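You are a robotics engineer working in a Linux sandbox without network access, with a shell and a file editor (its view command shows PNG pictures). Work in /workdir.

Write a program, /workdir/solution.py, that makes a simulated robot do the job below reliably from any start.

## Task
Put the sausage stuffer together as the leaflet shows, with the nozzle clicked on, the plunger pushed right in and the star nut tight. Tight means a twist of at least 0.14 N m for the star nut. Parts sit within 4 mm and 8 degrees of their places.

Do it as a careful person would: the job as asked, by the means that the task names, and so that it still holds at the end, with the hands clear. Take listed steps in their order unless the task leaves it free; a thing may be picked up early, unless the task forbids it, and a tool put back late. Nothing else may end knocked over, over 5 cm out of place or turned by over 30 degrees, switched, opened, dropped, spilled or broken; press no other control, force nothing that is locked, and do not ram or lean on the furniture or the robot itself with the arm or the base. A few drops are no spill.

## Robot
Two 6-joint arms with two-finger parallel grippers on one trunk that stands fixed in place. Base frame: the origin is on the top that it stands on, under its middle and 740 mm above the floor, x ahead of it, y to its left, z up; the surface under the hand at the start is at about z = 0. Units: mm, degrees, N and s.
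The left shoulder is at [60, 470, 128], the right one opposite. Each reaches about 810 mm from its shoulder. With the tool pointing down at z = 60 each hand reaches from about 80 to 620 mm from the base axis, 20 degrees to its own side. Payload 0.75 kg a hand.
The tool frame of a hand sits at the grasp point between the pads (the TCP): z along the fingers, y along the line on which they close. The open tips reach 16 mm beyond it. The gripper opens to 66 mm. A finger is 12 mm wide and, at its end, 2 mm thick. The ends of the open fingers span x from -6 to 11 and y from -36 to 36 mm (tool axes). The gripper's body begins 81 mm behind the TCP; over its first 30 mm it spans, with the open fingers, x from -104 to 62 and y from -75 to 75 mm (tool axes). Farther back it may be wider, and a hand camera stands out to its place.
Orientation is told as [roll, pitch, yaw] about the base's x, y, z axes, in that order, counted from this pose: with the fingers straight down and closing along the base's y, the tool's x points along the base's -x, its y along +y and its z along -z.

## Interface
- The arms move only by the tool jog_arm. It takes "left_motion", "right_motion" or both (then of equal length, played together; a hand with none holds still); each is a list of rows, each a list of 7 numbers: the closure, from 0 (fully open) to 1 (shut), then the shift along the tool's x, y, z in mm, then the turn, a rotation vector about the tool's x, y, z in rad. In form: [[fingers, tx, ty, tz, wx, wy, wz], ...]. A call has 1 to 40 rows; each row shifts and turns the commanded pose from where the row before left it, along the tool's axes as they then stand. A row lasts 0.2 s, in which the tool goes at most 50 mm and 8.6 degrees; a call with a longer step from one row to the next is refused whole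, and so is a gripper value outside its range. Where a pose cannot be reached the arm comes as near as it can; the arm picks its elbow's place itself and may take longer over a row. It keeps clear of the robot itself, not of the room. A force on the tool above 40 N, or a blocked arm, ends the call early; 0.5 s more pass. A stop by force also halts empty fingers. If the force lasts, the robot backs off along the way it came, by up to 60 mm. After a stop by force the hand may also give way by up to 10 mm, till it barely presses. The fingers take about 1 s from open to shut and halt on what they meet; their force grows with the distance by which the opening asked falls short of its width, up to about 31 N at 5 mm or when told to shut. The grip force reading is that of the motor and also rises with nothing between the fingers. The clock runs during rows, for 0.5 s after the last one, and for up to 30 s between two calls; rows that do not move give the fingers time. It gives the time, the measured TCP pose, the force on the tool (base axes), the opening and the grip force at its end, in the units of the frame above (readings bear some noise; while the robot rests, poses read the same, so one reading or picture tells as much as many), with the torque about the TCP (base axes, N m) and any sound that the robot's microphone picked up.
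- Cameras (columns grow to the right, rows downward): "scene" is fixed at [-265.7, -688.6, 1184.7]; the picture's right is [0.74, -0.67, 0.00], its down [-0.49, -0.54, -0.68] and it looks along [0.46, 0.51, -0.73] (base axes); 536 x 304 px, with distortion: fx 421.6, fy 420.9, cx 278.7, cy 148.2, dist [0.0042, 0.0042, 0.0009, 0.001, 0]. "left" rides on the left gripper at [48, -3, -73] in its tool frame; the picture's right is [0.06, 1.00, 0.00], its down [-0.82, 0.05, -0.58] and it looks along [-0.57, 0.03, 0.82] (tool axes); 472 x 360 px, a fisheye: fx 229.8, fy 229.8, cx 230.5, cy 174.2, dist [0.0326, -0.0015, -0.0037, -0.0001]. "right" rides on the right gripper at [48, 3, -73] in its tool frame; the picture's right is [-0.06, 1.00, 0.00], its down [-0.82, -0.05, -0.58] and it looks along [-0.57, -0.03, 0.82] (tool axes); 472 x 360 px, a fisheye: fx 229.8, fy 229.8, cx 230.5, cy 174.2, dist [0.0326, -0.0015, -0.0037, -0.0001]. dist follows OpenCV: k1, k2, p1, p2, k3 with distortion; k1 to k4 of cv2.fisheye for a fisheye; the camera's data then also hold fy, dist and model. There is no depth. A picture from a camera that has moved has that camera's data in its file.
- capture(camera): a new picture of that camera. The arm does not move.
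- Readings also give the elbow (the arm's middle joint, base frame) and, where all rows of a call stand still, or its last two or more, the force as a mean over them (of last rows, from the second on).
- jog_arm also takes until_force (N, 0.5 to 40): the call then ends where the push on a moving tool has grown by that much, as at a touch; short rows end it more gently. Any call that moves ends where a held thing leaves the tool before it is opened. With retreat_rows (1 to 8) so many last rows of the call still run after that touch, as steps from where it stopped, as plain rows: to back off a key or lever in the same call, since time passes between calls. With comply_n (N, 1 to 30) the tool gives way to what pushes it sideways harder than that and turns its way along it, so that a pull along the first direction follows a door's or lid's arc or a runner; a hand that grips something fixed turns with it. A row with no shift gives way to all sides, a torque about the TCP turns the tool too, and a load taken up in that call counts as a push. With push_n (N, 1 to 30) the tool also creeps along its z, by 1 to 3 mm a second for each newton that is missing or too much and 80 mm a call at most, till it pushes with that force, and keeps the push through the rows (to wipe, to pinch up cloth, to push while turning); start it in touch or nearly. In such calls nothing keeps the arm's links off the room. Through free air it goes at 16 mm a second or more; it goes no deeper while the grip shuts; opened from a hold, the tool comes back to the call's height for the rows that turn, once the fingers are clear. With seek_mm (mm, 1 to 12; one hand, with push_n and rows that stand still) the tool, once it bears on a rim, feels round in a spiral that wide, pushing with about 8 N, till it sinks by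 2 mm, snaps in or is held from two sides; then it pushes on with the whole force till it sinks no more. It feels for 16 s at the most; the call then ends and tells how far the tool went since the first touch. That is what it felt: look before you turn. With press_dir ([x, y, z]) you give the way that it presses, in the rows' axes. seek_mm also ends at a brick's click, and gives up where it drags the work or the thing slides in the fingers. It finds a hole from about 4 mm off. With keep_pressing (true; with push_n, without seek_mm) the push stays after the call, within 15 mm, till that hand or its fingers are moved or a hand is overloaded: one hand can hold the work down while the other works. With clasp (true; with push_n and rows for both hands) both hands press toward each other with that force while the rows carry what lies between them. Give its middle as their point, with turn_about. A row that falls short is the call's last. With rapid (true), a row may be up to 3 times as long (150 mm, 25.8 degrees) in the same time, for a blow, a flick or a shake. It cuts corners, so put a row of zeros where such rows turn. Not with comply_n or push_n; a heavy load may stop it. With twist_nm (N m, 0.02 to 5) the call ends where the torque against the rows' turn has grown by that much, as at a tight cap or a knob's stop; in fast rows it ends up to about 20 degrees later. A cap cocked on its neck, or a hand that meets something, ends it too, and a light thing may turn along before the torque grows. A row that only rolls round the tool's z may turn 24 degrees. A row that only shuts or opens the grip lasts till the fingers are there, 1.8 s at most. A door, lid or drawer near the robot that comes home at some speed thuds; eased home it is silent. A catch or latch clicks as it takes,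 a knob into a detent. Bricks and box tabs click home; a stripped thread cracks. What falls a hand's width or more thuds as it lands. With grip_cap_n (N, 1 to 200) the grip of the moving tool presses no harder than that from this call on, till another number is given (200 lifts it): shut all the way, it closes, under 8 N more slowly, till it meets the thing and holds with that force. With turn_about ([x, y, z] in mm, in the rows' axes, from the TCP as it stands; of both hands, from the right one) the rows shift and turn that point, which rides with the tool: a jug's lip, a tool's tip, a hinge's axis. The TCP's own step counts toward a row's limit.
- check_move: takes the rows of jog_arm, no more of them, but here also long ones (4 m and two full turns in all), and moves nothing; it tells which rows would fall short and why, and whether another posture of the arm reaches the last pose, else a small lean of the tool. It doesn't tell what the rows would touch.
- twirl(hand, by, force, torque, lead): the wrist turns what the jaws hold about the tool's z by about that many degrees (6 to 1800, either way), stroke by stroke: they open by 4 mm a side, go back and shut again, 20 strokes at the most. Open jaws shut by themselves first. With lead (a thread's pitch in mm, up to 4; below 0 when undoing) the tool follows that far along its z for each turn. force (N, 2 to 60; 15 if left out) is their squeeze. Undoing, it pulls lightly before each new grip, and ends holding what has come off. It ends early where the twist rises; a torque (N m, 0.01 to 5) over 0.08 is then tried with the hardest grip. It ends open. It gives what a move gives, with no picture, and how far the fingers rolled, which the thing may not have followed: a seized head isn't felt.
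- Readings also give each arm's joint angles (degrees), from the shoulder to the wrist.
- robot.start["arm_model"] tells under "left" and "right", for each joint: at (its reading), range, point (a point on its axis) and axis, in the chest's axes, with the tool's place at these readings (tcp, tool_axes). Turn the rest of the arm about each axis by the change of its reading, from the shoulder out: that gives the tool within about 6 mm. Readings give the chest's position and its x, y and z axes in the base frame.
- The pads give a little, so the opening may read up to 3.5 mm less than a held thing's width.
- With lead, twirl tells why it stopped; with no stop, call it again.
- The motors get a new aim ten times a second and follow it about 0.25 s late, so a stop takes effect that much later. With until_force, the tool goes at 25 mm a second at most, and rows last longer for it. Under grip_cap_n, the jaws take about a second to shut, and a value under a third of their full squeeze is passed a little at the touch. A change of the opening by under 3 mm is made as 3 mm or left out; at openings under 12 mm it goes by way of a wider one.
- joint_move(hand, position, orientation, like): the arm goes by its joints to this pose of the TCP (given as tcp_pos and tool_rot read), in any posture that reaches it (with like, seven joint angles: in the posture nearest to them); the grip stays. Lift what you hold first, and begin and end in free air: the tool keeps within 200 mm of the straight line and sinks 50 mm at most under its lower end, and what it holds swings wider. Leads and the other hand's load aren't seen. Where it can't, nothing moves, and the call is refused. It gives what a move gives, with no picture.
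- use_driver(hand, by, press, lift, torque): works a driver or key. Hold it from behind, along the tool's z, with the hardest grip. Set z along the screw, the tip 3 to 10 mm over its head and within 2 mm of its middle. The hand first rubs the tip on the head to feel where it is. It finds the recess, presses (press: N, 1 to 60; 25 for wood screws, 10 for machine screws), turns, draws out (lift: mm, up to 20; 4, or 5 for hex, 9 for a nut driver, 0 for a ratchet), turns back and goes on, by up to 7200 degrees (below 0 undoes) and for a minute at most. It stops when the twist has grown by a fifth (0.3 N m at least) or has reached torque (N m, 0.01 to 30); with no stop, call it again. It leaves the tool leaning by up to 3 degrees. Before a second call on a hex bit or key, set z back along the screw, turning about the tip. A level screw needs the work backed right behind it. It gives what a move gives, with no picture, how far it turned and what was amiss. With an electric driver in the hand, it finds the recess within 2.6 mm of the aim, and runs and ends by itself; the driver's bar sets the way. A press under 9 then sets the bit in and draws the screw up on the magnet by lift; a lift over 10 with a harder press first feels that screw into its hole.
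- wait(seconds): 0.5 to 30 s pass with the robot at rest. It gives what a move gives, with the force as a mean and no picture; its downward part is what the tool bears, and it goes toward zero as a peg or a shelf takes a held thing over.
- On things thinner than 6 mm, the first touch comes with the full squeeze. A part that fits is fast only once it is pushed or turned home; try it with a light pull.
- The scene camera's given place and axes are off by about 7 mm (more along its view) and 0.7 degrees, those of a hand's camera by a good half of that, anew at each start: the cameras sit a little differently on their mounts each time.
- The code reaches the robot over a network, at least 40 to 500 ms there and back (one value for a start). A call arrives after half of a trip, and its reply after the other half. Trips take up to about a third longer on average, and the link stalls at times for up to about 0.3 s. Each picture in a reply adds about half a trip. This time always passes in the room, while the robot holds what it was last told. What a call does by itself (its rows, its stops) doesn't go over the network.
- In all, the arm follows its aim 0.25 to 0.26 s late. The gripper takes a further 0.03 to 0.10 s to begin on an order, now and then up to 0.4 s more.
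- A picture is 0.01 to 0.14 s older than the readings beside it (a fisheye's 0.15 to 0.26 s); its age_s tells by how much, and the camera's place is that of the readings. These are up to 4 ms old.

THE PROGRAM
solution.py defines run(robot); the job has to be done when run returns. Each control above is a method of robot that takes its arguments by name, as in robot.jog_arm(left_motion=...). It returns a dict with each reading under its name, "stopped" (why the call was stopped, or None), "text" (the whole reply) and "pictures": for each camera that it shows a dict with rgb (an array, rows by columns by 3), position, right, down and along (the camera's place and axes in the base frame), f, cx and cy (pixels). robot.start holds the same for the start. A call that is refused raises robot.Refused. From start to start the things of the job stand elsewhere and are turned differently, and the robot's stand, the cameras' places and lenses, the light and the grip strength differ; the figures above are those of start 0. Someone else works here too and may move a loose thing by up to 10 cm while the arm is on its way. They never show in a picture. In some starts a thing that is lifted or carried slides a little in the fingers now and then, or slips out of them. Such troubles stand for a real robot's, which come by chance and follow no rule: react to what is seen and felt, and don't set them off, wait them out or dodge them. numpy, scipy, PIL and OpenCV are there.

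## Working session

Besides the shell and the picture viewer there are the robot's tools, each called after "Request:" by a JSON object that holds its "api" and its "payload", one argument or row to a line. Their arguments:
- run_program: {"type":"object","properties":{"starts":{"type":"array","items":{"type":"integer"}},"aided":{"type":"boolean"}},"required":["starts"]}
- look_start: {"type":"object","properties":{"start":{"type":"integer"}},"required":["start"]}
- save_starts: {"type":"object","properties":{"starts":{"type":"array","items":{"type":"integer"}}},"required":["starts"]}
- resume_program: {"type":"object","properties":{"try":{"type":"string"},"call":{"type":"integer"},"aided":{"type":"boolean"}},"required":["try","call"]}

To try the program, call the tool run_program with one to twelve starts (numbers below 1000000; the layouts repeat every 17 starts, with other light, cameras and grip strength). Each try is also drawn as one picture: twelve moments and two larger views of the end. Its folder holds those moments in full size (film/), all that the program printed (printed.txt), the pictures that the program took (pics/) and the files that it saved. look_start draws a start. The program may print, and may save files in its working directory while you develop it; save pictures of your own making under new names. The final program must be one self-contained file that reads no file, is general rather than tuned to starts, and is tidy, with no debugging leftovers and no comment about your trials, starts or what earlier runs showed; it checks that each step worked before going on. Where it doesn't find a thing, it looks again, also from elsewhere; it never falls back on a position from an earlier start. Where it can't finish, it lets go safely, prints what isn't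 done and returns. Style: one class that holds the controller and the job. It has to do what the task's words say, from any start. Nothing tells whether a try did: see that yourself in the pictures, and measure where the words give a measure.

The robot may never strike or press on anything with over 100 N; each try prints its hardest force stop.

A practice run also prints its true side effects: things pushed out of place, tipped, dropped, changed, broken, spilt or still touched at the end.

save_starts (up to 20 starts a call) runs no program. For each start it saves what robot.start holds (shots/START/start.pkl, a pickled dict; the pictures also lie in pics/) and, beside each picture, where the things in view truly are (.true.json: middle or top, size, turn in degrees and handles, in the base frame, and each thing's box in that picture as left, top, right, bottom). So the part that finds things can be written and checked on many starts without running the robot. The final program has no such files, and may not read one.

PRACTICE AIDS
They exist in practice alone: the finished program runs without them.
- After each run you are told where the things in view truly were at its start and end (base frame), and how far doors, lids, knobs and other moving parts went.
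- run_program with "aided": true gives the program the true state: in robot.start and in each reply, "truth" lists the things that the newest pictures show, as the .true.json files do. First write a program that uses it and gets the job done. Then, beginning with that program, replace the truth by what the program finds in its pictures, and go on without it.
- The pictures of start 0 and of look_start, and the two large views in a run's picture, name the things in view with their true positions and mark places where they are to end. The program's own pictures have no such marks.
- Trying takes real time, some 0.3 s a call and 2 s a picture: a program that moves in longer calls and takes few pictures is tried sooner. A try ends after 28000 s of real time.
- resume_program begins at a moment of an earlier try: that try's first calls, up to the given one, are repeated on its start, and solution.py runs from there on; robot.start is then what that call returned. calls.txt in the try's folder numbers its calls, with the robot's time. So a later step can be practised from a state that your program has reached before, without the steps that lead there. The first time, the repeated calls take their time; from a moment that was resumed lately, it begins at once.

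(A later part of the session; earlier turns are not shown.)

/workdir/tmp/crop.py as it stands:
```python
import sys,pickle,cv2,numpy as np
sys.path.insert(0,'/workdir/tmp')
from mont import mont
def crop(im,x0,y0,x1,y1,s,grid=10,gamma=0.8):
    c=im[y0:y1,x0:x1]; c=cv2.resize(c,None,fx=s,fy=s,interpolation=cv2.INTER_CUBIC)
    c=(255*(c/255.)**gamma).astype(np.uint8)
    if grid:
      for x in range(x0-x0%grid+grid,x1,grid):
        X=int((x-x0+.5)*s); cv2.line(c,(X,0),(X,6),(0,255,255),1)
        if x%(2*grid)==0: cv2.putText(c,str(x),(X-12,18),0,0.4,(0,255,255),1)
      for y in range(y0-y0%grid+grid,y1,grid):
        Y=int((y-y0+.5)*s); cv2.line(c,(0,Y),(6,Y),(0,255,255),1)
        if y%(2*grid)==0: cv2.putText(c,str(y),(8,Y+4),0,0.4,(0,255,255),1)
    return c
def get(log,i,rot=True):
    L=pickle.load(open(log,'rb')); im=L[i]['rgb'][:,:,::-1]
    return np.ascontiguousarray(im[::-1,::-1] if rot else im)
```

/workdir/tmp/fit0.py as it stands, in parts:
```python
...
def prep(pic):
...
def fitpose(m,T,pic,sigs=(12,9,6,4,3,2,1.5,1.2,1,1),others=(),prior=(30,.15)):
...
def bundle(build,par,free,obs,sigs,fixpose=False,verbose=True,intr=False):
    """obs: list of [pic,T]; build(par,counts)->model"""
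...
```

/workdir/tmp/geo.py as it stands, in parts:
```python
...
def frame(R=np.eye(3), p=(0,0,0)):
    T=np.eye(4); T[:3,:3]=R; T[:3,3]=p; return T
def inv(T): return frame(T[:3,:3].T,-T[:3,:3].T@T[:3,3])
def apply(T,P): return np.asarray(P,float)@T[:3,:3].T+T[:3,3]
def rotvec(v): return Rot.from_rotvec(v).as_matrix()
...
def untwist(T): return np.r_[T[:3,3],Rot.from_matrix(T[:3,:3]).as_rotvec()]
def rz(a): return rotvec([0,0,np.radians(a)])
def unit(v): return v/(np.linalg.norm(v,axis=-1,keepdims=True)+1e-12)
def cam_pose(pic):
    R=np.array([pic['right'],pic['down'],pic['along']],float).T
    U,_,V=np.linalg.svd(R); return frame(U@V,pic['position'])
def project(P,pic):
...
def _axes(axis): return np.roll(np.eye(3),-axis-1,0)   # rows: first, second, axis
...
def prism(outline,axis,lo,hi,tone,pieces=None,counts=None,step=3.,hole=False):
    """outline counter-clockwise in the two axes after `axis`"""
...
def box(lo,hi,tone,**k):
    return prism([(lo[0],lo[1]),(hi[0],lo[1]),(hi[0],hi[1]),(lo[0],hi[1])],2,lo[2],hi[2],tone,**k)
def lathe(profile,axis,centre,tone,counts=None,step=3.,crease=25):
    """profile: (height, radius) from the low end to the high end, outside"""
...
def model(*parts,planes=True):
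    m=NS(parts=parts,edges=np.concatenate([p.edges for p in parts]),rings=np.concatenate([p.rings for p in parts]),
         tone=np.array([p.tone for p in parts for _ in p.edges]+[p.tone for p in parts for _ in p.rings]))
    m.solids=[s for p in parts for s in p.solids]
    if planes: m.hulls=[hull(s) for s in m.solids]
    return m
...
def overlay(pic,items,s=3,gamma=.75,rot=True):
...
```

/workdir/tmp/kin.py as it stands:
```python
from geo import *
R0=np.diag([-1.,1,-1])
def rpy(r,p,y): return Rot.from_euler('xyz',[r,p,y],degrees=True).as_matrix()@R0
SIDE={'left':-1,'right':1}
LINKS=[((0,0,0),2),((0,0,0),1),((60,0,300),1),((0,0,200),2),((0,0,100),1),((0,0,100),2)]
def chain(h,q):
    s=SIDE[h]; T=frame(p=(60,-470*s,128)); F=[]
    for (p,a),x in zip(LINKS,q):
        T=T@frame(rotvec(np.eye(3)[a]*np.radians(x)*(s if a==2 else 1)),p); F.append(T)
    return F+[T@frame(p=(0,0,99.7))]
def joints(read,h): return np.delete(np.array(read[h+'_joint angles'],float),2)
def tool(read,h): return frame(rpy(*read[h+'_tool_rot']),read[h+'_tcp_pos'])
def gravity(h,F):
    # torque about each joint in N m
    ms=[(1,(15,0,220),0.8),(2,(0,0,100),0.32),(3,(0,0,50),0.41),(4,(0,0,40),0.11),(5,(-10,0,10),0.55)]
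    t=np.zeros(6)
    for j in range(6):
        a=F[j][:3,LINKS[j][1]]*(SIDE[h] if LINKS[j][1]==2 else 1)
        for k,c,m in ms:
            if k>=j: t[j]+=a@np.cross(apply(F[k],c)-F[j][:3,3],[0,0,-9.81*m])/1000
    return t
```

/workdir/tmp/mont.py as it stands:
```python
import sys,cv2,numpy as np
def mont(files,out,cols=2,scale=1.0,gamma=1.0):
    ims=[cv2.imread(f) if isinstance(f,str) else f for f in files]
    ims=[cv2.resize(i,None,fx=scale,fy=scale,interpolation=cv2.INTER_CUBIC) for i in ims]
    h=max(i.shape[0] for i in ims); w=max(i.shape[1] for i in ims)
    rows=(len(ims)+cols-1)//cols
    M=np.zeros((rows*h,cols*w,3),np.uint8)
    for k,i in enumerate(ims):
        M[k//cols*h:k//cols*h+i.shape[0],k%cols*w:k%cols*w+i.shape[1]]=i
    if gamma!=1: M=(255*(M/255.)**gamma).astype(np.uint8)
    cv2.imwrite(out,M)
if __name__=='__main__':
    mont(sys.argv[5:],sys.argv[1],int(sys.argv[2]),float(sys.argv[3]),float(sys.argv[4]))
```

View /workdir/tmp/a.png

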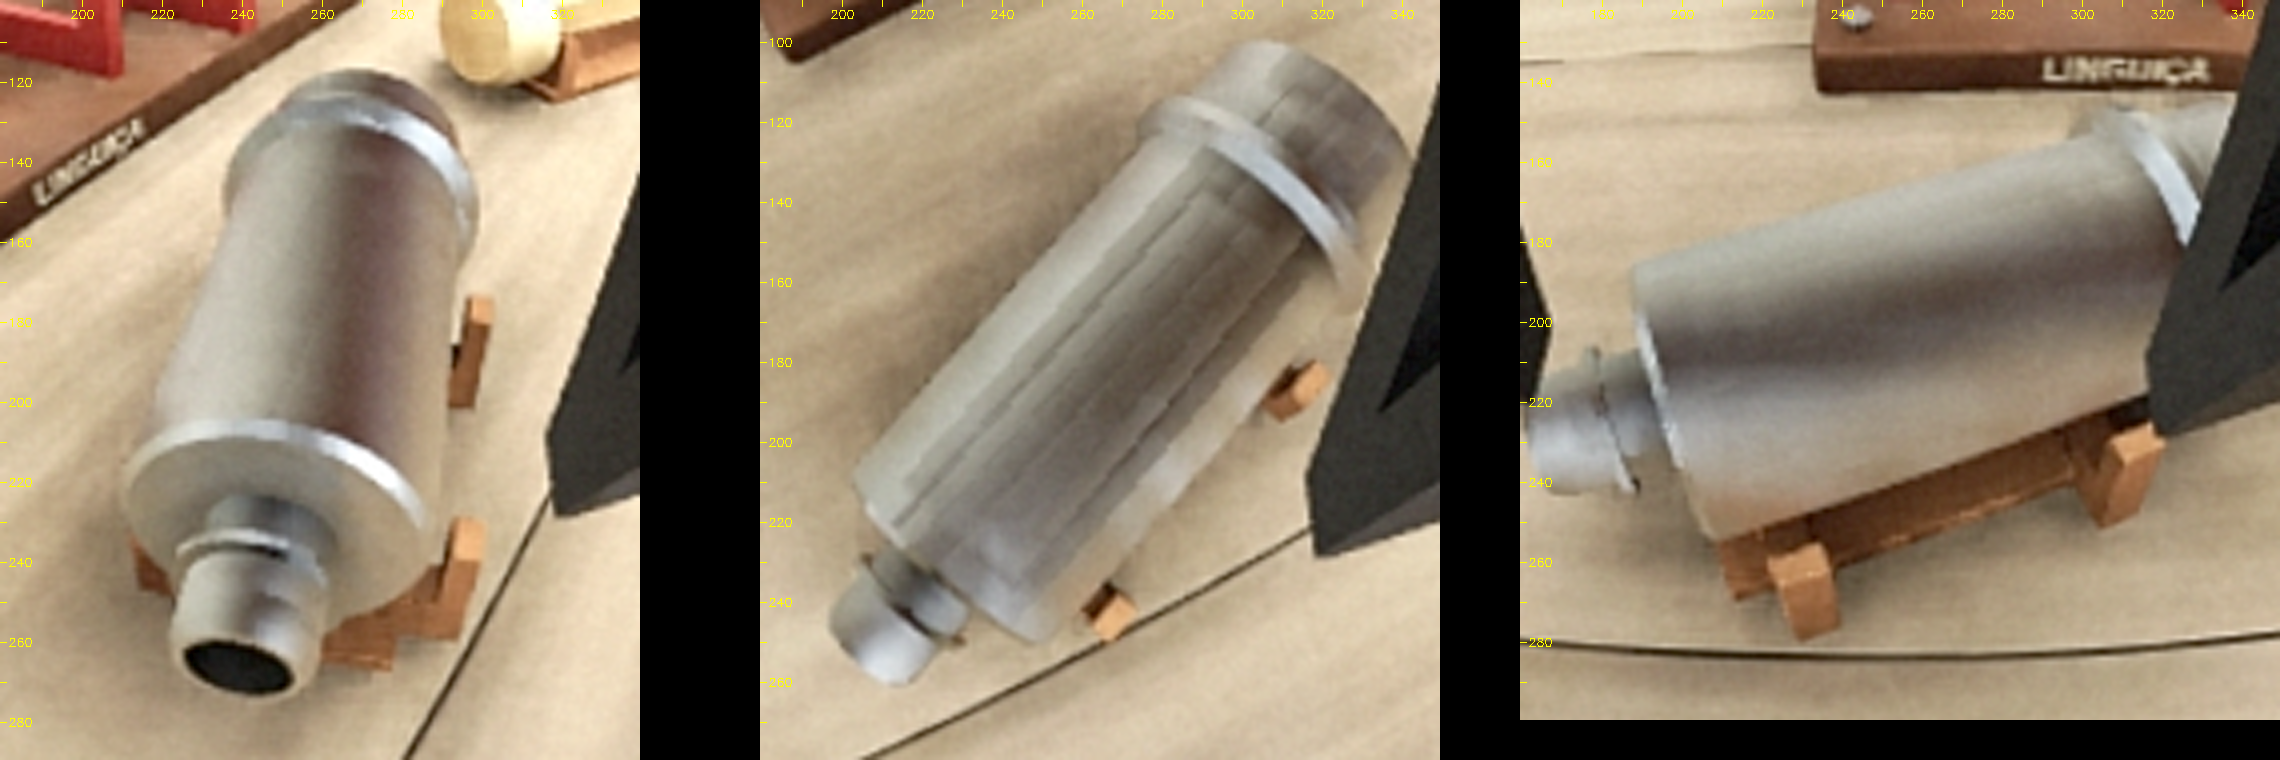

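View /workdir/tmp/b.png

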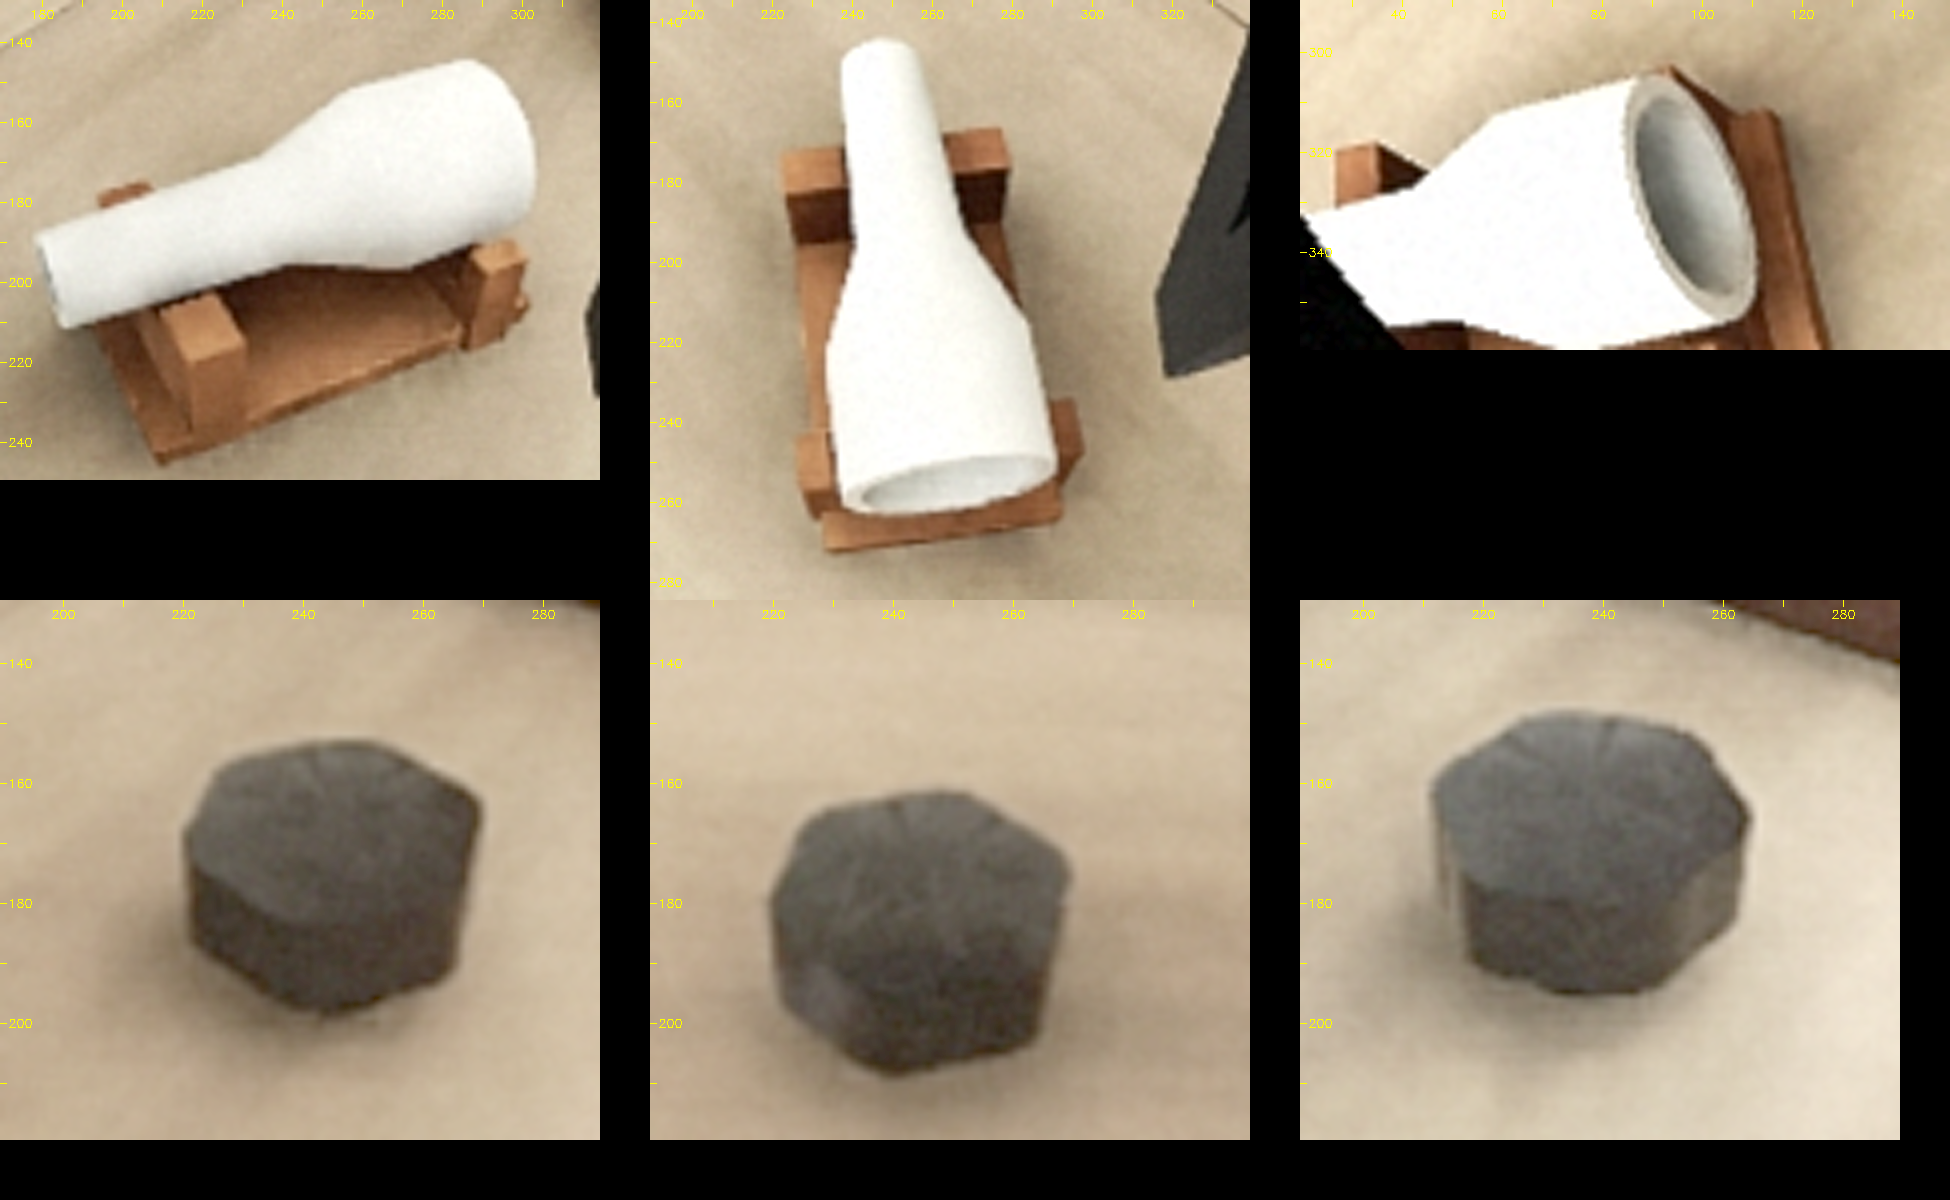

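View /workdir/tmp/c.png

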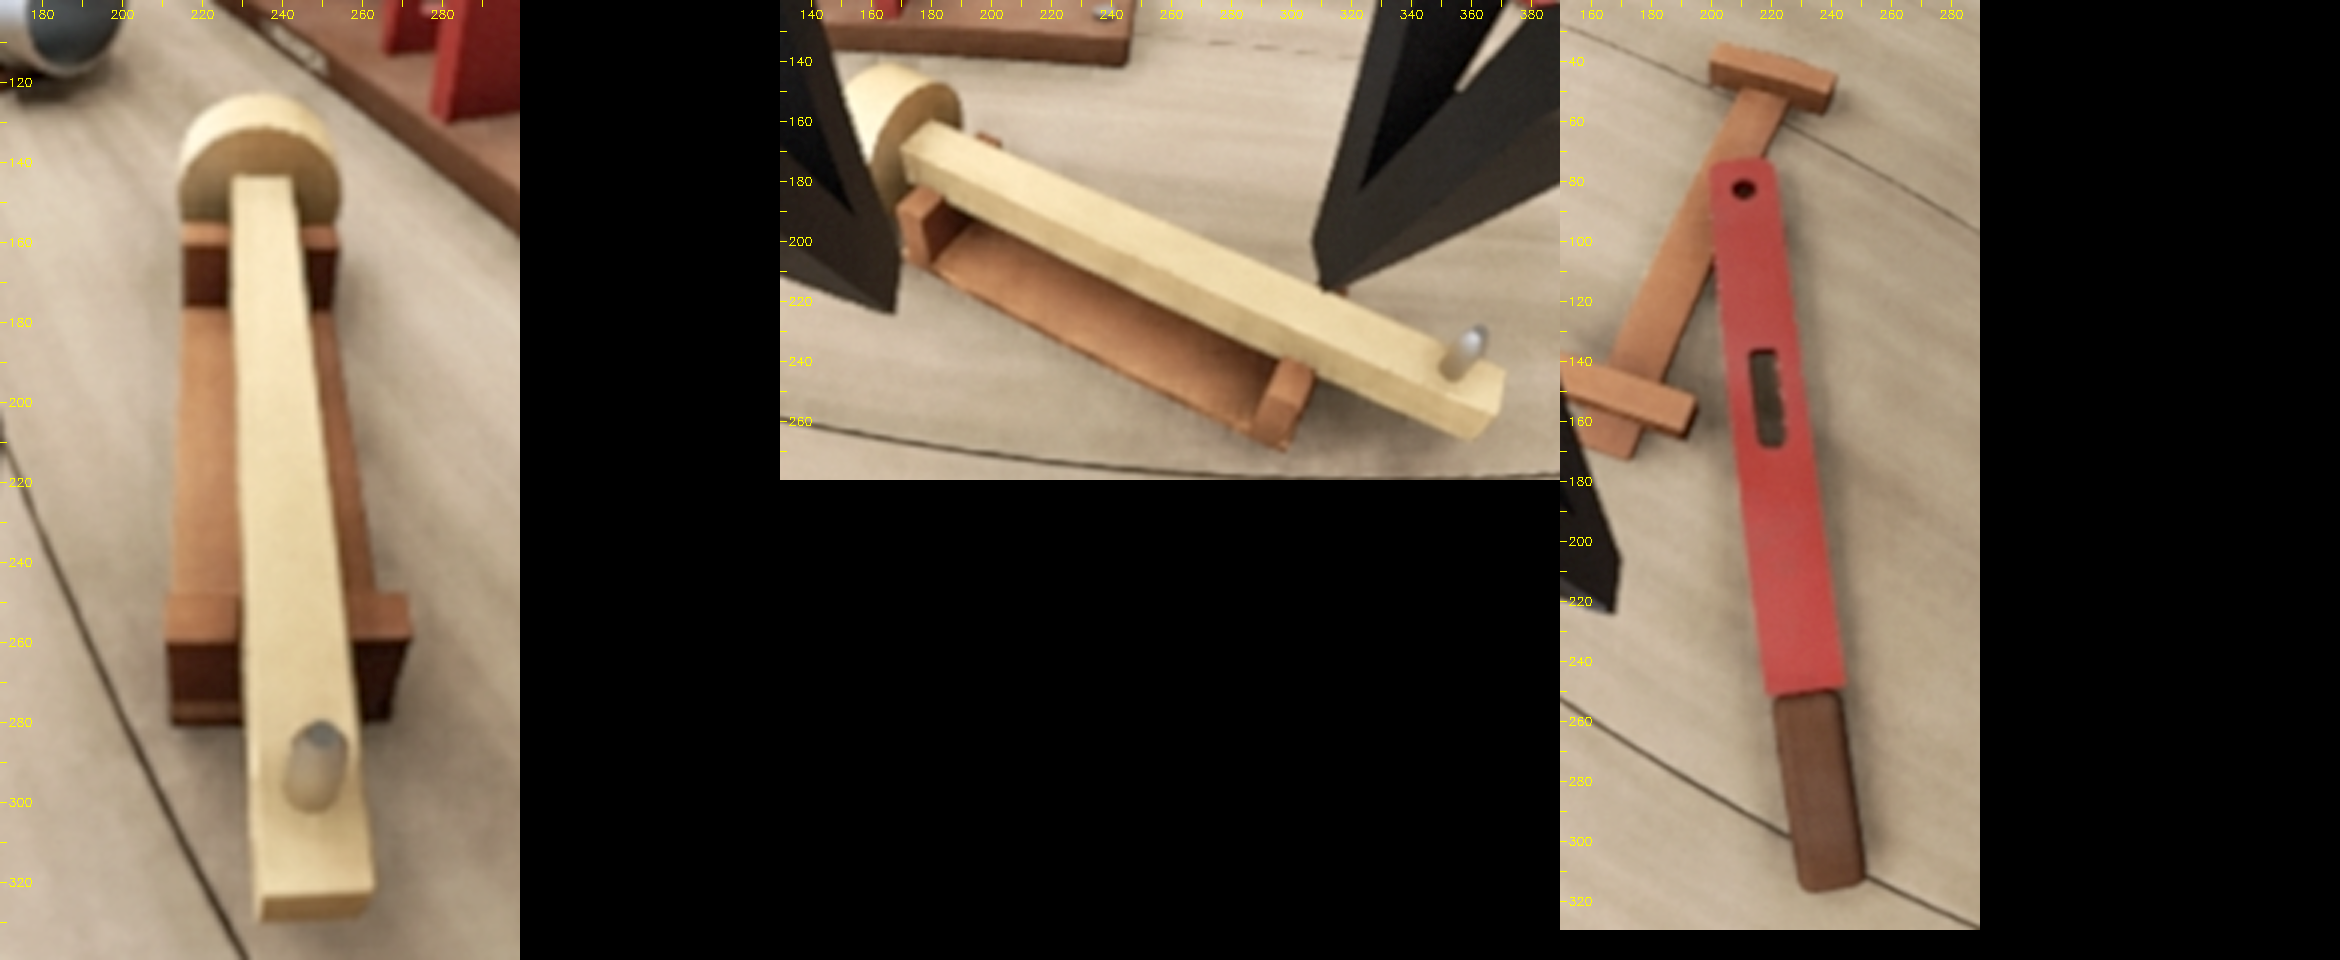

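```bash
cd /workdir; python3 -c "
import sys; sys.path.insert(0,'tmp')
from crop import *
l='runs/005_start6/log.pkl'
L=pickle.load(open(l,'rb'))
for i in (0,1,2,3,4,36,37,38,39,40): print(L[i]['cam'],L[i]['read'][L[i]['cam']+'_grip_width'],L[i]['read'][L[i]['cam']+'_finger_force'])
mont([crop(get(l,i),0,0,472,270,2,gamma=.5) for i in (4,1,2,3)],'tmp/a.png',2)
mont([crop(get(l,21),0,0,240,250,4,gamma=.45),crop(get(l,21),240,0,472,250,4,gamma=.45)],'tmp/b.png',2)
"
```

```text
left 49.9 0.0
left 33.1 0.0
left 17.2 0.0
left 0.0 22.7
left 65.9 0.2
right 49.9 0.0
right 33.1 0.1
right 17.2 0.1
right 0.0 22.8
right 65.9 0.1
```

View /workdir/tmp/a.png

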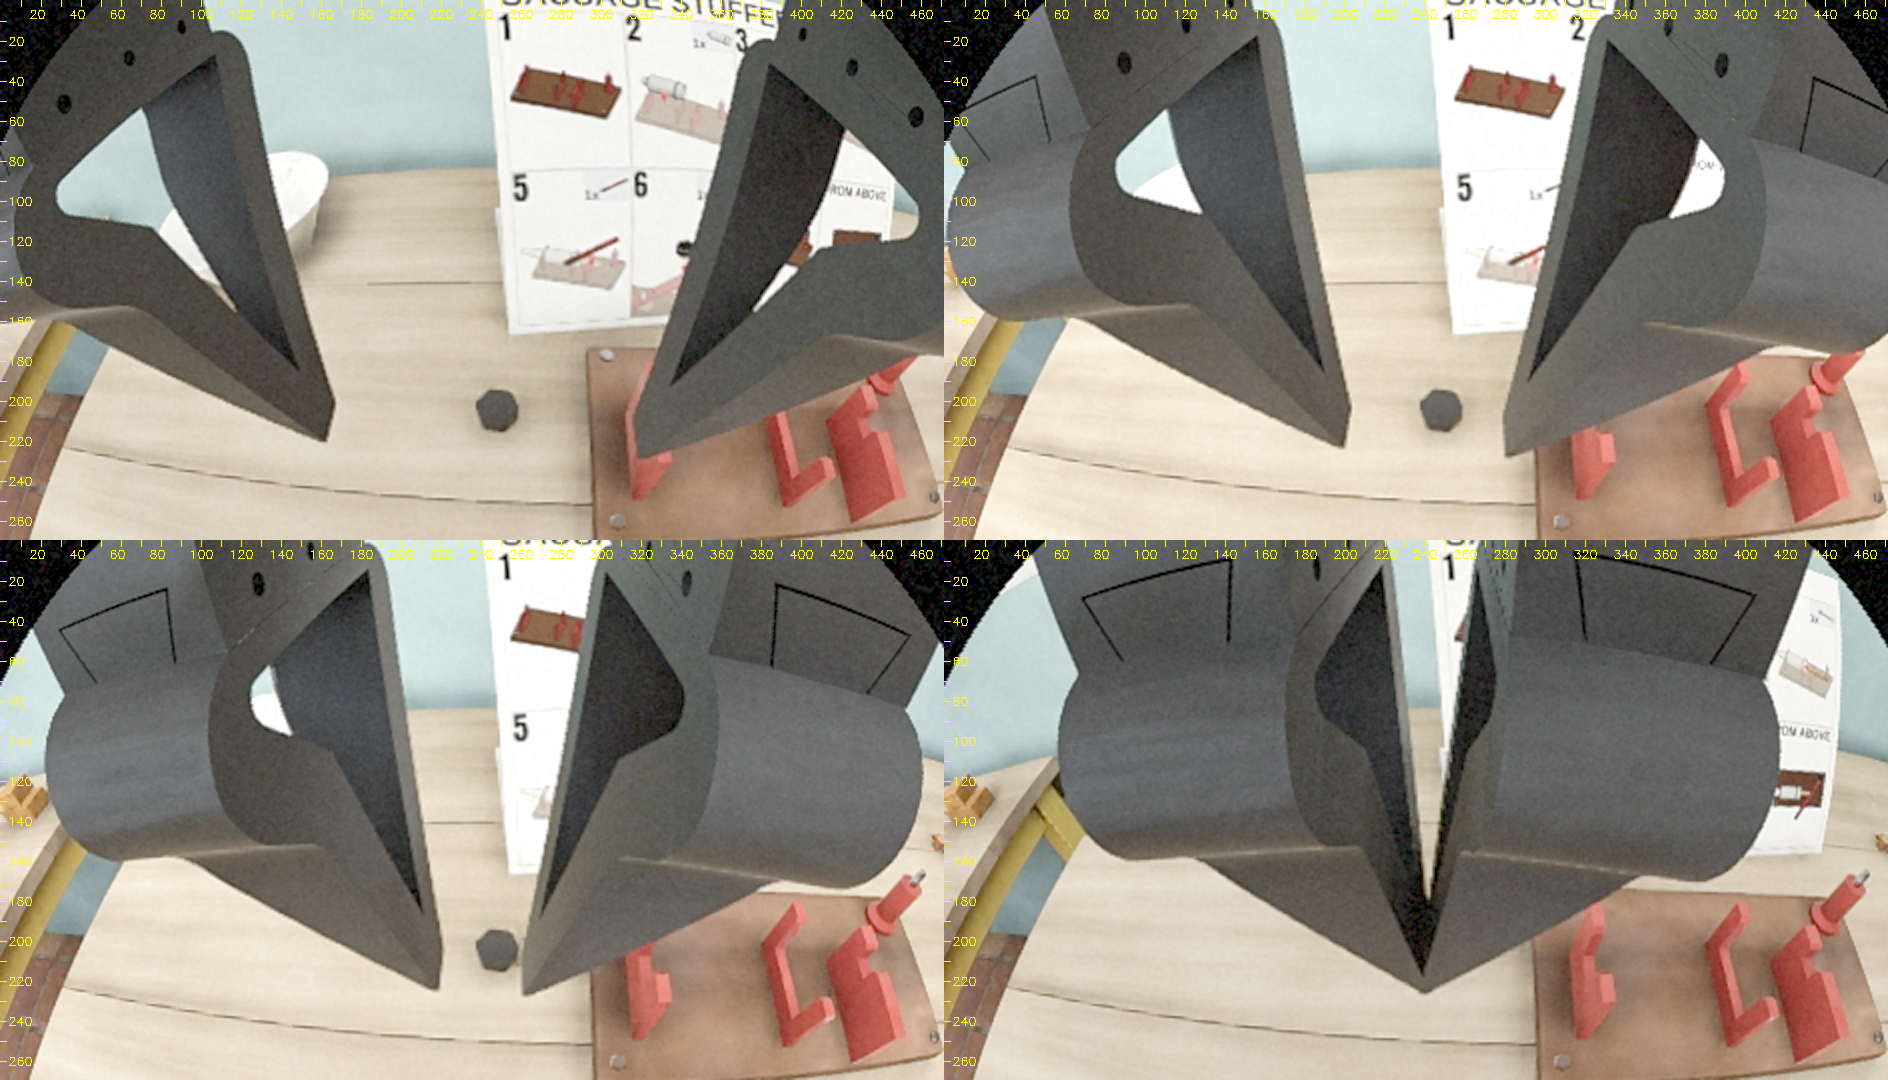

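View /workdir/tmp/b.png

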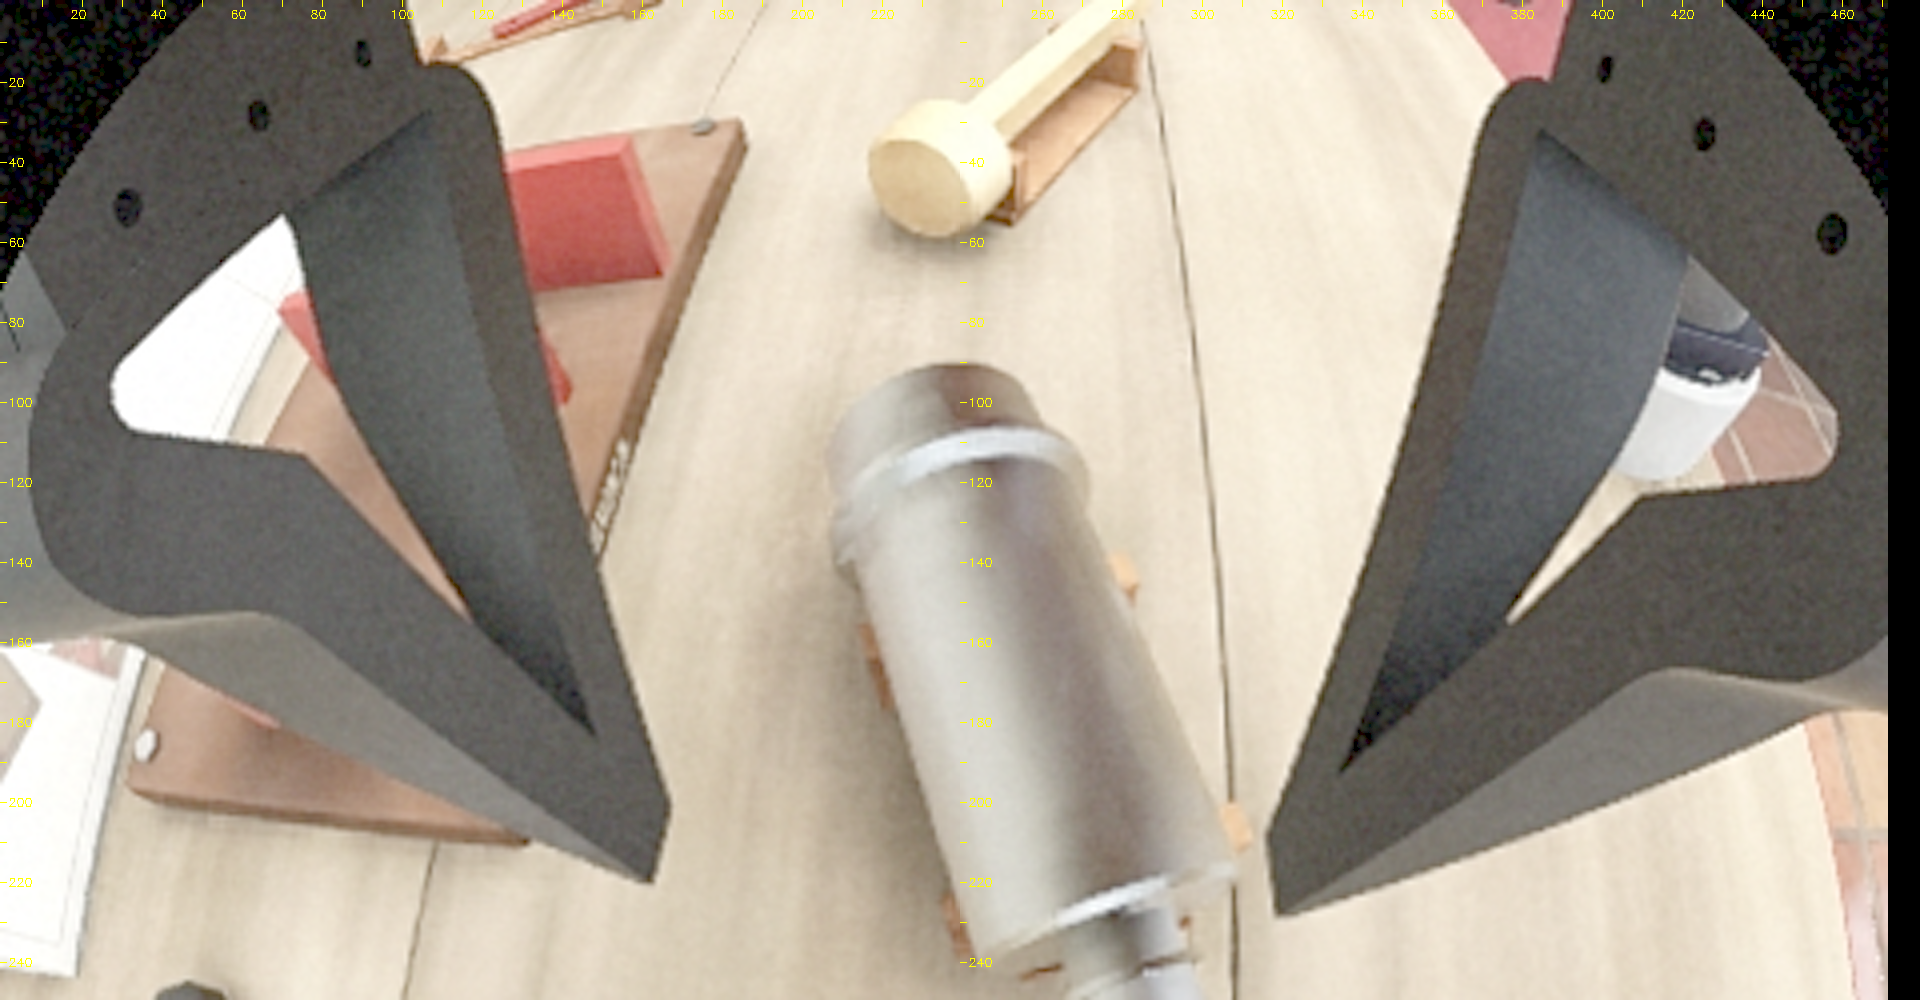

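```bash
cd /workdir; cat > tmp/t6.py <<'E'
import sys,pickle; sys.path.insert(0,'tmp')
from kin import *
from scipy.optimize import least_squares
np.set_printoptions(suppress=True,linewidth=200,precision=1)
L=pickle.load(open('runs/005_start6/log.pkl','rb')); p=L[4]
M=frame(p=(.4,0,3.6))@inv(tool(p['read'],'left'))@cam_pose(p)
F={'tipfar':[(65.9,1,166.5,200),(33.1,1,204,203),(17.2,1,221,204),(65.9,-1,316,208),(33.1,-1,279.5,208),(17.2,-1,261.5,207)],
'tipnear':[(65.9,1,163,220),(33.1,1,202,223),(17.2,1,219,224),(65.9,-1,318.5,228.5),(33.1,-1,280.5,227.5),(17.2,-1,261.5,227)],
'win':[(65.9,1,75.5,113),(33.1,1,128,106),(17.2,1,165,105),(65.9,-1,409,123),(33.1,-1,348,112),(17.2,-1,309,108)],
'apex':[(65.9,1,148,183),(33.1,1,190,187),(17.2,1,209,187),(65.9,-1,334.5,192.5),(33.1,-1,292,191),(17.2,-1,270,189)],
'top':[(65.9,1,107,28),(33.1,1,157,18),(17.2,1,184,15),(65.9,-1,384,32),(33.1,-1,331,20),(17.2,-1,303,16)],
'crease':[(65.9,1,70,154),(33.1,1,125,152),(17.2,1,160,152),(65.9,-1,413,167),(33.1,-1,349,161),(17.2,-1,309,158)],
'hole':[(65.9,1,31.5,51),(33.1,1,90,31),(17.2,1,129,22),(65.9,-1,457.5,58),(33.1,-1,389,32),(17.2,-1,343,22)],
'corner':[(65.9,1,122,26),(33.1,1,168,17),(17.2,1,192,12),(65.9,-1,369,30),(33.1,-1,322,17)],
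'outer':[(33.1,1,61,158),(17.2,1,87,158),(0,1,125,158),(33.1,-1,421,172),(17.2,-1,392,170),(0,-1,350,166)],
'bumpin':[(65.9,1,6.5,115),(33.1,1,63,108),(17.2,1,104,104),(0,1,170,100),(33.1,-1,411,108),(17.2,-1,358,100)],
'bumpout':[(17.2,1,22,108),(0,1,57,104),(17.2,-1,460,115),(0,-1,418,112)],
'blockin':[(33.1,1,72,63),(17.2,1,112,56),(0,1,176,46),(33.1,-1,403,68),(17.2,-1,354,56)],
'blockout':[(17.2,1,32,78),(0,1,67,66),(17.2,-1,453,82),(0,-1,408,65)],
}
for k,o in F.items():
    def r(x): return np.concatenate([project(apply(inv(M),[x[0],s*(x[1]+w/2),x[2]]),p)-[471-u,359-v] for w,s,u,v in o])
    s=least_squares(r,[0,0,-10]); print(k,s.x,np.sqrt(np.mean(s.fun**2)).round(2))
E
python3 tmp/t6.py
```

```text
tipfar [-0.8  0.1 15.8] 0.76
tipnear [ 8.1  0.3 17.3] 1.06
win [ 11.2   5.9 -43.9] 1.42
apex [ 2.2  2.3 -1.7] 0.68
top [-15.7   6.8 -55.6] 1.22
crease [ 19.5   5.8 -38.4] 0.87
hole [ 13.1   7.4 -62.2] 1.42
corner [-25.4   7.  -53.4] 1.89
outer [ 23.3  20.6 -41.1] 1.61
bumpin [ 26.7   6.6 -56.1] 3.54
bumpout [ 26.6  23.9 -57. ] 2.8
blockin [ 21.4   6.6 -59.9] 1.43
blockout [ 23.6  21.8 -60.9] 2.31
```

```bash
cd /workdir; cat >> tmp/geo.py <<'E'
def loft(lo,hi,tone,counts=None,step=3.,skip=()):
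    lo,hi=np.array(lo,float),np.array(hi,float); m=len(lo); mid=(lo.mean(0)+hi.mean(0))/2
    def normal(Q):
        n=unit(np.cross(Q-Q.mean(0),np.roll(Q,-1,0)-Q.mean(0)).sum(0)); return n*np.sign(n@(Q.mean(0)-mid))
    N=[normal(np.array([lo[i],lo[(i+1)%m],hi[(i+1)%m],hi[i]])) for i in range(m)]
    E=[];cnt=[]
    def line(a,b,n1,n2):
        n=counts[len(cnt)] if counts else max(1,int(np.linalg.norm(b-a)/step)); cnt.append(n)
        s=((np.arange(n)+.5)/n)[:,None]
        E.append(np.stack(np.broadcast_arrays(a+s*(b-a),unit(b-a),n1,n2),1))
    for i in range(m):
        line(lo[i],lo[(i+1)%m],N[i],normal(lo)); line(lo[i],hi[i],N[i-1],N[i])
    return NS(edges=np.concatenate(E),rings=np.zeros((0,9)),solids=[np.r_[lo,hi]],tone=tone,counts=cnt)
E
cat > tmp/partm.py <<'E'
from geo import *
def circ(c,r,n=12): return [(c[0]+r*np.cos(a),c[1]+r*np.sin(a)) for a in np.arange(n)*2*np.pi/n]
def ring(c,r,axis,h,sign,tone,counts=None):
    """rim of a hole in a face whose normal is sign*axis"""
    from geo import _axes
    A=_axes(axis); n=counts[0] if counts else max(12,int(2*np.pi*r/2.5)); a=2*np.pi*(np.arange(n)+.5)/n
    u=np.c_[np.cos(a),np.sin(a),0*a]; z=np.array([0,0,1.])
    E=np.stack(np.broadcast_arrays(np.r_[c,h]+r*u,np.cross(z,u),sign*z,sign*z-.01*u),1)
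    return NS(edges=E@A,rings=np.zeros((0,9)),solids=[],tone=tone,counts=[n])
BA=dict(x0=-78,r0=9.5,x1=-76,rs=11.5,xb=-63,rb=13,xb2=-61,rn=11,xf=-50.5,rf=26.5,xc=-48,R=28.5,f0=49,f1=53,RF=33,x9=78,ri=25,rh=8)
def barrel(P,counts=None,planes=True):
    p=NS(**P); c=iter(counts or [None]*20)
    return model(lathe([(p.x0,0),(p.x0,p.r0),(p.x1,p.rs),(p.xb,p.rs),(p.xb,p.rb),(p.xb2,p.rb),(p.xb2,p.rn),(p.xf,p.rn),(p.xf,p.rf),(p.xc,p.R),(p.f0,p.R),(p.f0,p.RF),(p.f1,p.RF),(p.f1,p.R),(p.x9,p.R),(p.x9,0)],0,(0,0),'steel',counts=next(c),step=2.5),
      ring((0,0),p.ri,0,p.x9,1,'steel',next(c)),ring((0,0),p.rh,0,p.x0,-1,'steel',next(c)),planes=planes)
NO=dict(x0=-42.5,r0=7,x1=0,r1=9.5,x2=20,R=17,x9=42.5,ri=13.5)
def nozzle(P,counts=None,planes=True):
    p=NS(**P); c=iter(counts or [None]*20)
    return model(lathe([(p.x0,0),(p.x0,p.r0),(p.x1,p.r1),(p.x2,p.R),(p.x9,p.R),(p.x9,0)],0,(0,0),'white',counts=next(c),step=2,crease=40),ring((0,0),p.ri,0,p.x9,1,'white',next(c)),planes=planes)
PL=dict(x0=-108,r0=22,x1=-105,R=24,x2=-82,w=8,t=8,b=-8,x9=108,px=96,pr=4,pz=26,pc=23,pr2=2.5)
def plunger(P,counts=None,planes=True):
    p=NS(**P); c=iter(counts or [None]*20)
    return model(lathe([(p.x0,0),(p.x0,p.r0),(p.x1,p.R),(p.x2,p.R),(p.x2,0)],0,(0,0),'cream',counts=next(c),step=2.5),
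      box((p.x2,-p.w,p.b),(p.x9,p.w,p.t),'cream',counts=next(c)),lathe([(p.t,p.pr),(p.pc,p.pr),(p.pz,p.pr2),(p.pz,0)],2,(p.px,0),'steel',counts=next(c),step=1.5),planes=planes)
LE=dict(x0=-124.5,c=4,w=12,t=4,x1=64,hw=10,ht=7,x9=124.5,hx=-112.5,hr=4.5,s0=-52,s1=-20,sw=5,hz=0,h0=64)
def lever(P,counts=None,planes=True):
    p=NS(**P); c=iter(counts or [None]*20)
    return model(prism([(p.x0,p.w-p.c),(p.x0,p.c-p.w),(p.x0+p.c,-p.w),(p.x1,-p.w),(p.x1,p.w),(p.x0+p.c,p.w)],2,-p.t,p.t,'red',counts=next(c)),
      box((p.h0,-p.hw,p.hz-p.ht),(p.x9,p.hw,p.hz+p.ht),'brown',counts=next(c)),ring((p.hx,0),p.hr,2,p.t,1,'red',next(c)),
      prism([(p.s0,-p.sw),(p.s1,-p.sw),(p.s1,p.sw),(p.s0,p.sw)],2,p.t-.01,p.t,'red',counts=next(c),hole=True,step=2),planes=planes)
NU=dict(r=16,a=8,z0=-3,z1=11,rb=8,zb=-11)
def nut(P,counts=None,planes=True):
    p=NS(**P); c=iter(counts or [None]*20)
    o=[(p.r*np.cos(np.radians(60*k+s*p.a)),p.r*np.sin(np.radians(60*k+s*p.a))) for k in range(6) for s in(-1,1)]
    return model(prism(o,2,p.z0,p.z1,'black',counts=next(c),step=2),lathe([(p.zb,0),(p.zb,p.rb),(p.z0,p.rb)],2,(0,0),'black',counts=next(c),step=2),planes=planes)
FI=dict(xa=-.8,xb=8.1,zt=16,yt=0.1,yb=0.8,xc=-21,yc=5.8,xd=20,yd=5.8,xe=23,ye=20.6,z1=-41)
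def finger(P,w,counts=None,planes=True):
    p=NS(**P); c=iter(counts or [None]*20); o=[]
    for s in(1,-1):
        f=lambda Q:[(x,s*(y+w/2),z) for x,y,z in Q]
        o.append(loft(f([(p.xa,p.yt,p.zt),(p.xb,p.yt,p.zt),(p.xb,p.yt+p.yb,p.zt),(p.xa,p.yt+p.yb,p.zt)]),f([(p.xc,p.yc,p.z1),(p.xd,p.yd,p.z1),(p.xe,p.ye,p.z1),(p.xc,p.ye,p.z1)]),'black',counts=next(c),step=1.5))
    return model(*o,planes=planes)
E
cat > tmp/t7.py <<'E'
import sys,pickle; sys.path.insert(0,'tmp')
from kin import *; from fit0 import *; from partm import *; from mont import mont
np.set_printoptions(suppress=True,linewidth=200,precision=2)
CAL={'005_start4':dict(b=(-0.61,6.56),left=[-0.18,-0.29,0.79,-0.55,-0.66,-0.2,3.88,2.63,5.37,0.09,0.13,0.06],right=[-0.12,-0.21,0.17,1.2,-1.25,-0.42,0.85,-2.63,2.53,-0.42,0.06,0.03]),
'005_start6':dict(b=(-7.5,7.5),left=[0.16,-0.09,0.67,-1.85,1.56,1.48,0.46,0.13,3.82,-0.11,0.3,0.13],right=[2.7,0.29,-0.32,-4.78,-0.59,-0.42,6.94,1.48,-1.76,-0.36,-0.42,-0.27])}
def truecam(p,y):
    h=p['cam']; y=np.array(y); q=joints(p['read'],h); Tt=tool(p['read'],h)
    return chain(h,q+y[:6])[-1]@inv(chain(h,q)[-1])@Tt@frame(p=y[6:9])@inv(Tt)@cam_pose(p)@frame(rotvec(np.radians(y[9:12])))
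TR={'005_start4':{'stuffer barrel':((100,159,42),-68),'plunger':((123,-172,32),-117),'stuffer lever':((394,-205,6),-175),'sausage nozzle':((195,370,30),-88),'star nut':((376,300,11),18)},
'005_start6':{'stuffer barrel':((224,174,42),-69),'plunger':((223,-130,32),-115),'stuffer lever':((480,-390,8),-141),'sausage nozzle':((268,372,30),-121),'star nut':((458,276,11),172)}}
res={}
for name,build,P,fixed in(('stuffer barrel',barrel,BA,('x0','x9')),('sausage nozzle',nozzle,NO,('x0','x9')),('plunger',plunger,PL,('x0','x9')),('stuffer lever',lever,LE,('x0','x9')),('star nut',nut,NU,('z1','zb','r'))):
    obs=[]; m=build(P); Ws=[]
    for run in CAL:
        L=pickle.load(open(f'runs/{run}/log.pkl','rb')); c,yaw=TR[run][name]; W=frame(rz(yaw),c)
        for p in L:
            if p['tag']!=name: continue
            C=truecam(p,CAL[run][p['cam']]); prep(p)
            if name=='star nut': pass
            T,q,r=fitpose(m,inv(C)@W,p,sigs=(7,6,5,4,4,3,3,2,2),prior=(5,.02))
            if np.isfinite(q) and q>.3: obs.append([p,T]); Ws.append((W,C))
    P=dict(P); print(name)
    bundle(build,P,[k for k in P if k not in fixed],obs,(3,3,2,2,2,1.5,1.5,1,1,1,1))
    print(np.array([untwist(inv(W)@C@T)*[1,1,1,57,57,57] for (p,T),(W,C) in zip(obs,Ws)]))
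    m=build(P); ims=[]
    for p,T in obs:
        c=project(T[:3,3],p); x,y=np.clip([471-c[0],359-c[1]],120,[352,240]).astype(int)
        ims.append(overlay(p,[(m,T)],s=3)[(y-120)*3:(y+120)*3,(x-105)*3:(x+105)*3])
    mont(ims[-6:],f'tmp/p_{name.split()[-1]}.png',3); res[name]=P
pickle.dump(res,open('tmp/parts.pkl','wb'))
E
time python3 tmp/t7.py
```

```text
stuffer barrelTraceback (most recent call last):
  File "/workdir/tmp/t7.py", line 23, in <module>
    bundle(build,P,[k for k in P if k not in fixed],obs,(3,3,2,2,2,1.5,1.5,1,1,1,1))
    ~~~~~~^^^^^^^^^^^^^^^^^^^^^^^^^^^^^^^^^^^^^^^^^^^^^^^^^^^^^^^^^^^^^^^^^^^^^^^^^^
  File "/workdir/tmp/fit0.py", line 49, in bundle
    ms=[build({**par,k:par[k]+.05},counts,False) for k in free]
        ~~~~~^^^^^^^^^^^^^^^^^^^^^^^^^^^^^^^^^^^
  File "/workdir/tmp/partm.py", line 13, in barrel
    return model(lathe([(p.x0,0),(p.x0,p.r0),(p.x1,p.rs),(p.xb,p.rs),(p.xb,p.rb),(p.xb2,p.rb),(p.xb2,p.rn),(p.xf,p.rn),(p.xf,p.rf),(p.xc,p.R),(p.f0,p.R),(p.f0,p.RF),(p.f1,p.RF),(p.f1,p.R),(p.x9,p.R),(p.x9,0)],0,(0,0),'steel',counts=next(c),step=2.5),
                 ~~~~~^^^^^^^^^^^^^^^^^^^^^^^^^^^^^^^^^^^^^^^^^^^^^^^^^^^^^^^^^^^^^^^^^^^^^^^^^^^^^^^^^^^^^^^^^^^^^^^^^^^^^^^^^^^^^^^^^^^^^^^^^^^^^^^^^^^^^^^^^^^^^^^^^^^^^^^^^^^^^^^^^^^^^^^^^^^^^^^^^^^^^^^^^^^^^^^^^^^^^^^^^^^^^^^^^^^^^^^^^^^^^^^^^^^
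  File "/workdir/tmp/geo.py", line 71, in lathe
    n=count(D[i,0]/step)
  File "/workdir/tmp/geo.py", line 62, in count
    cnt.append(counts[len(cnt)] if counts else max(1,int(n))); return cnt[-1]
               ~~~~~~^^^^^^^^^^
IndexError: list index out of range

real	0m2.201s
user	0m2.022s
sys	0m0.197s
```

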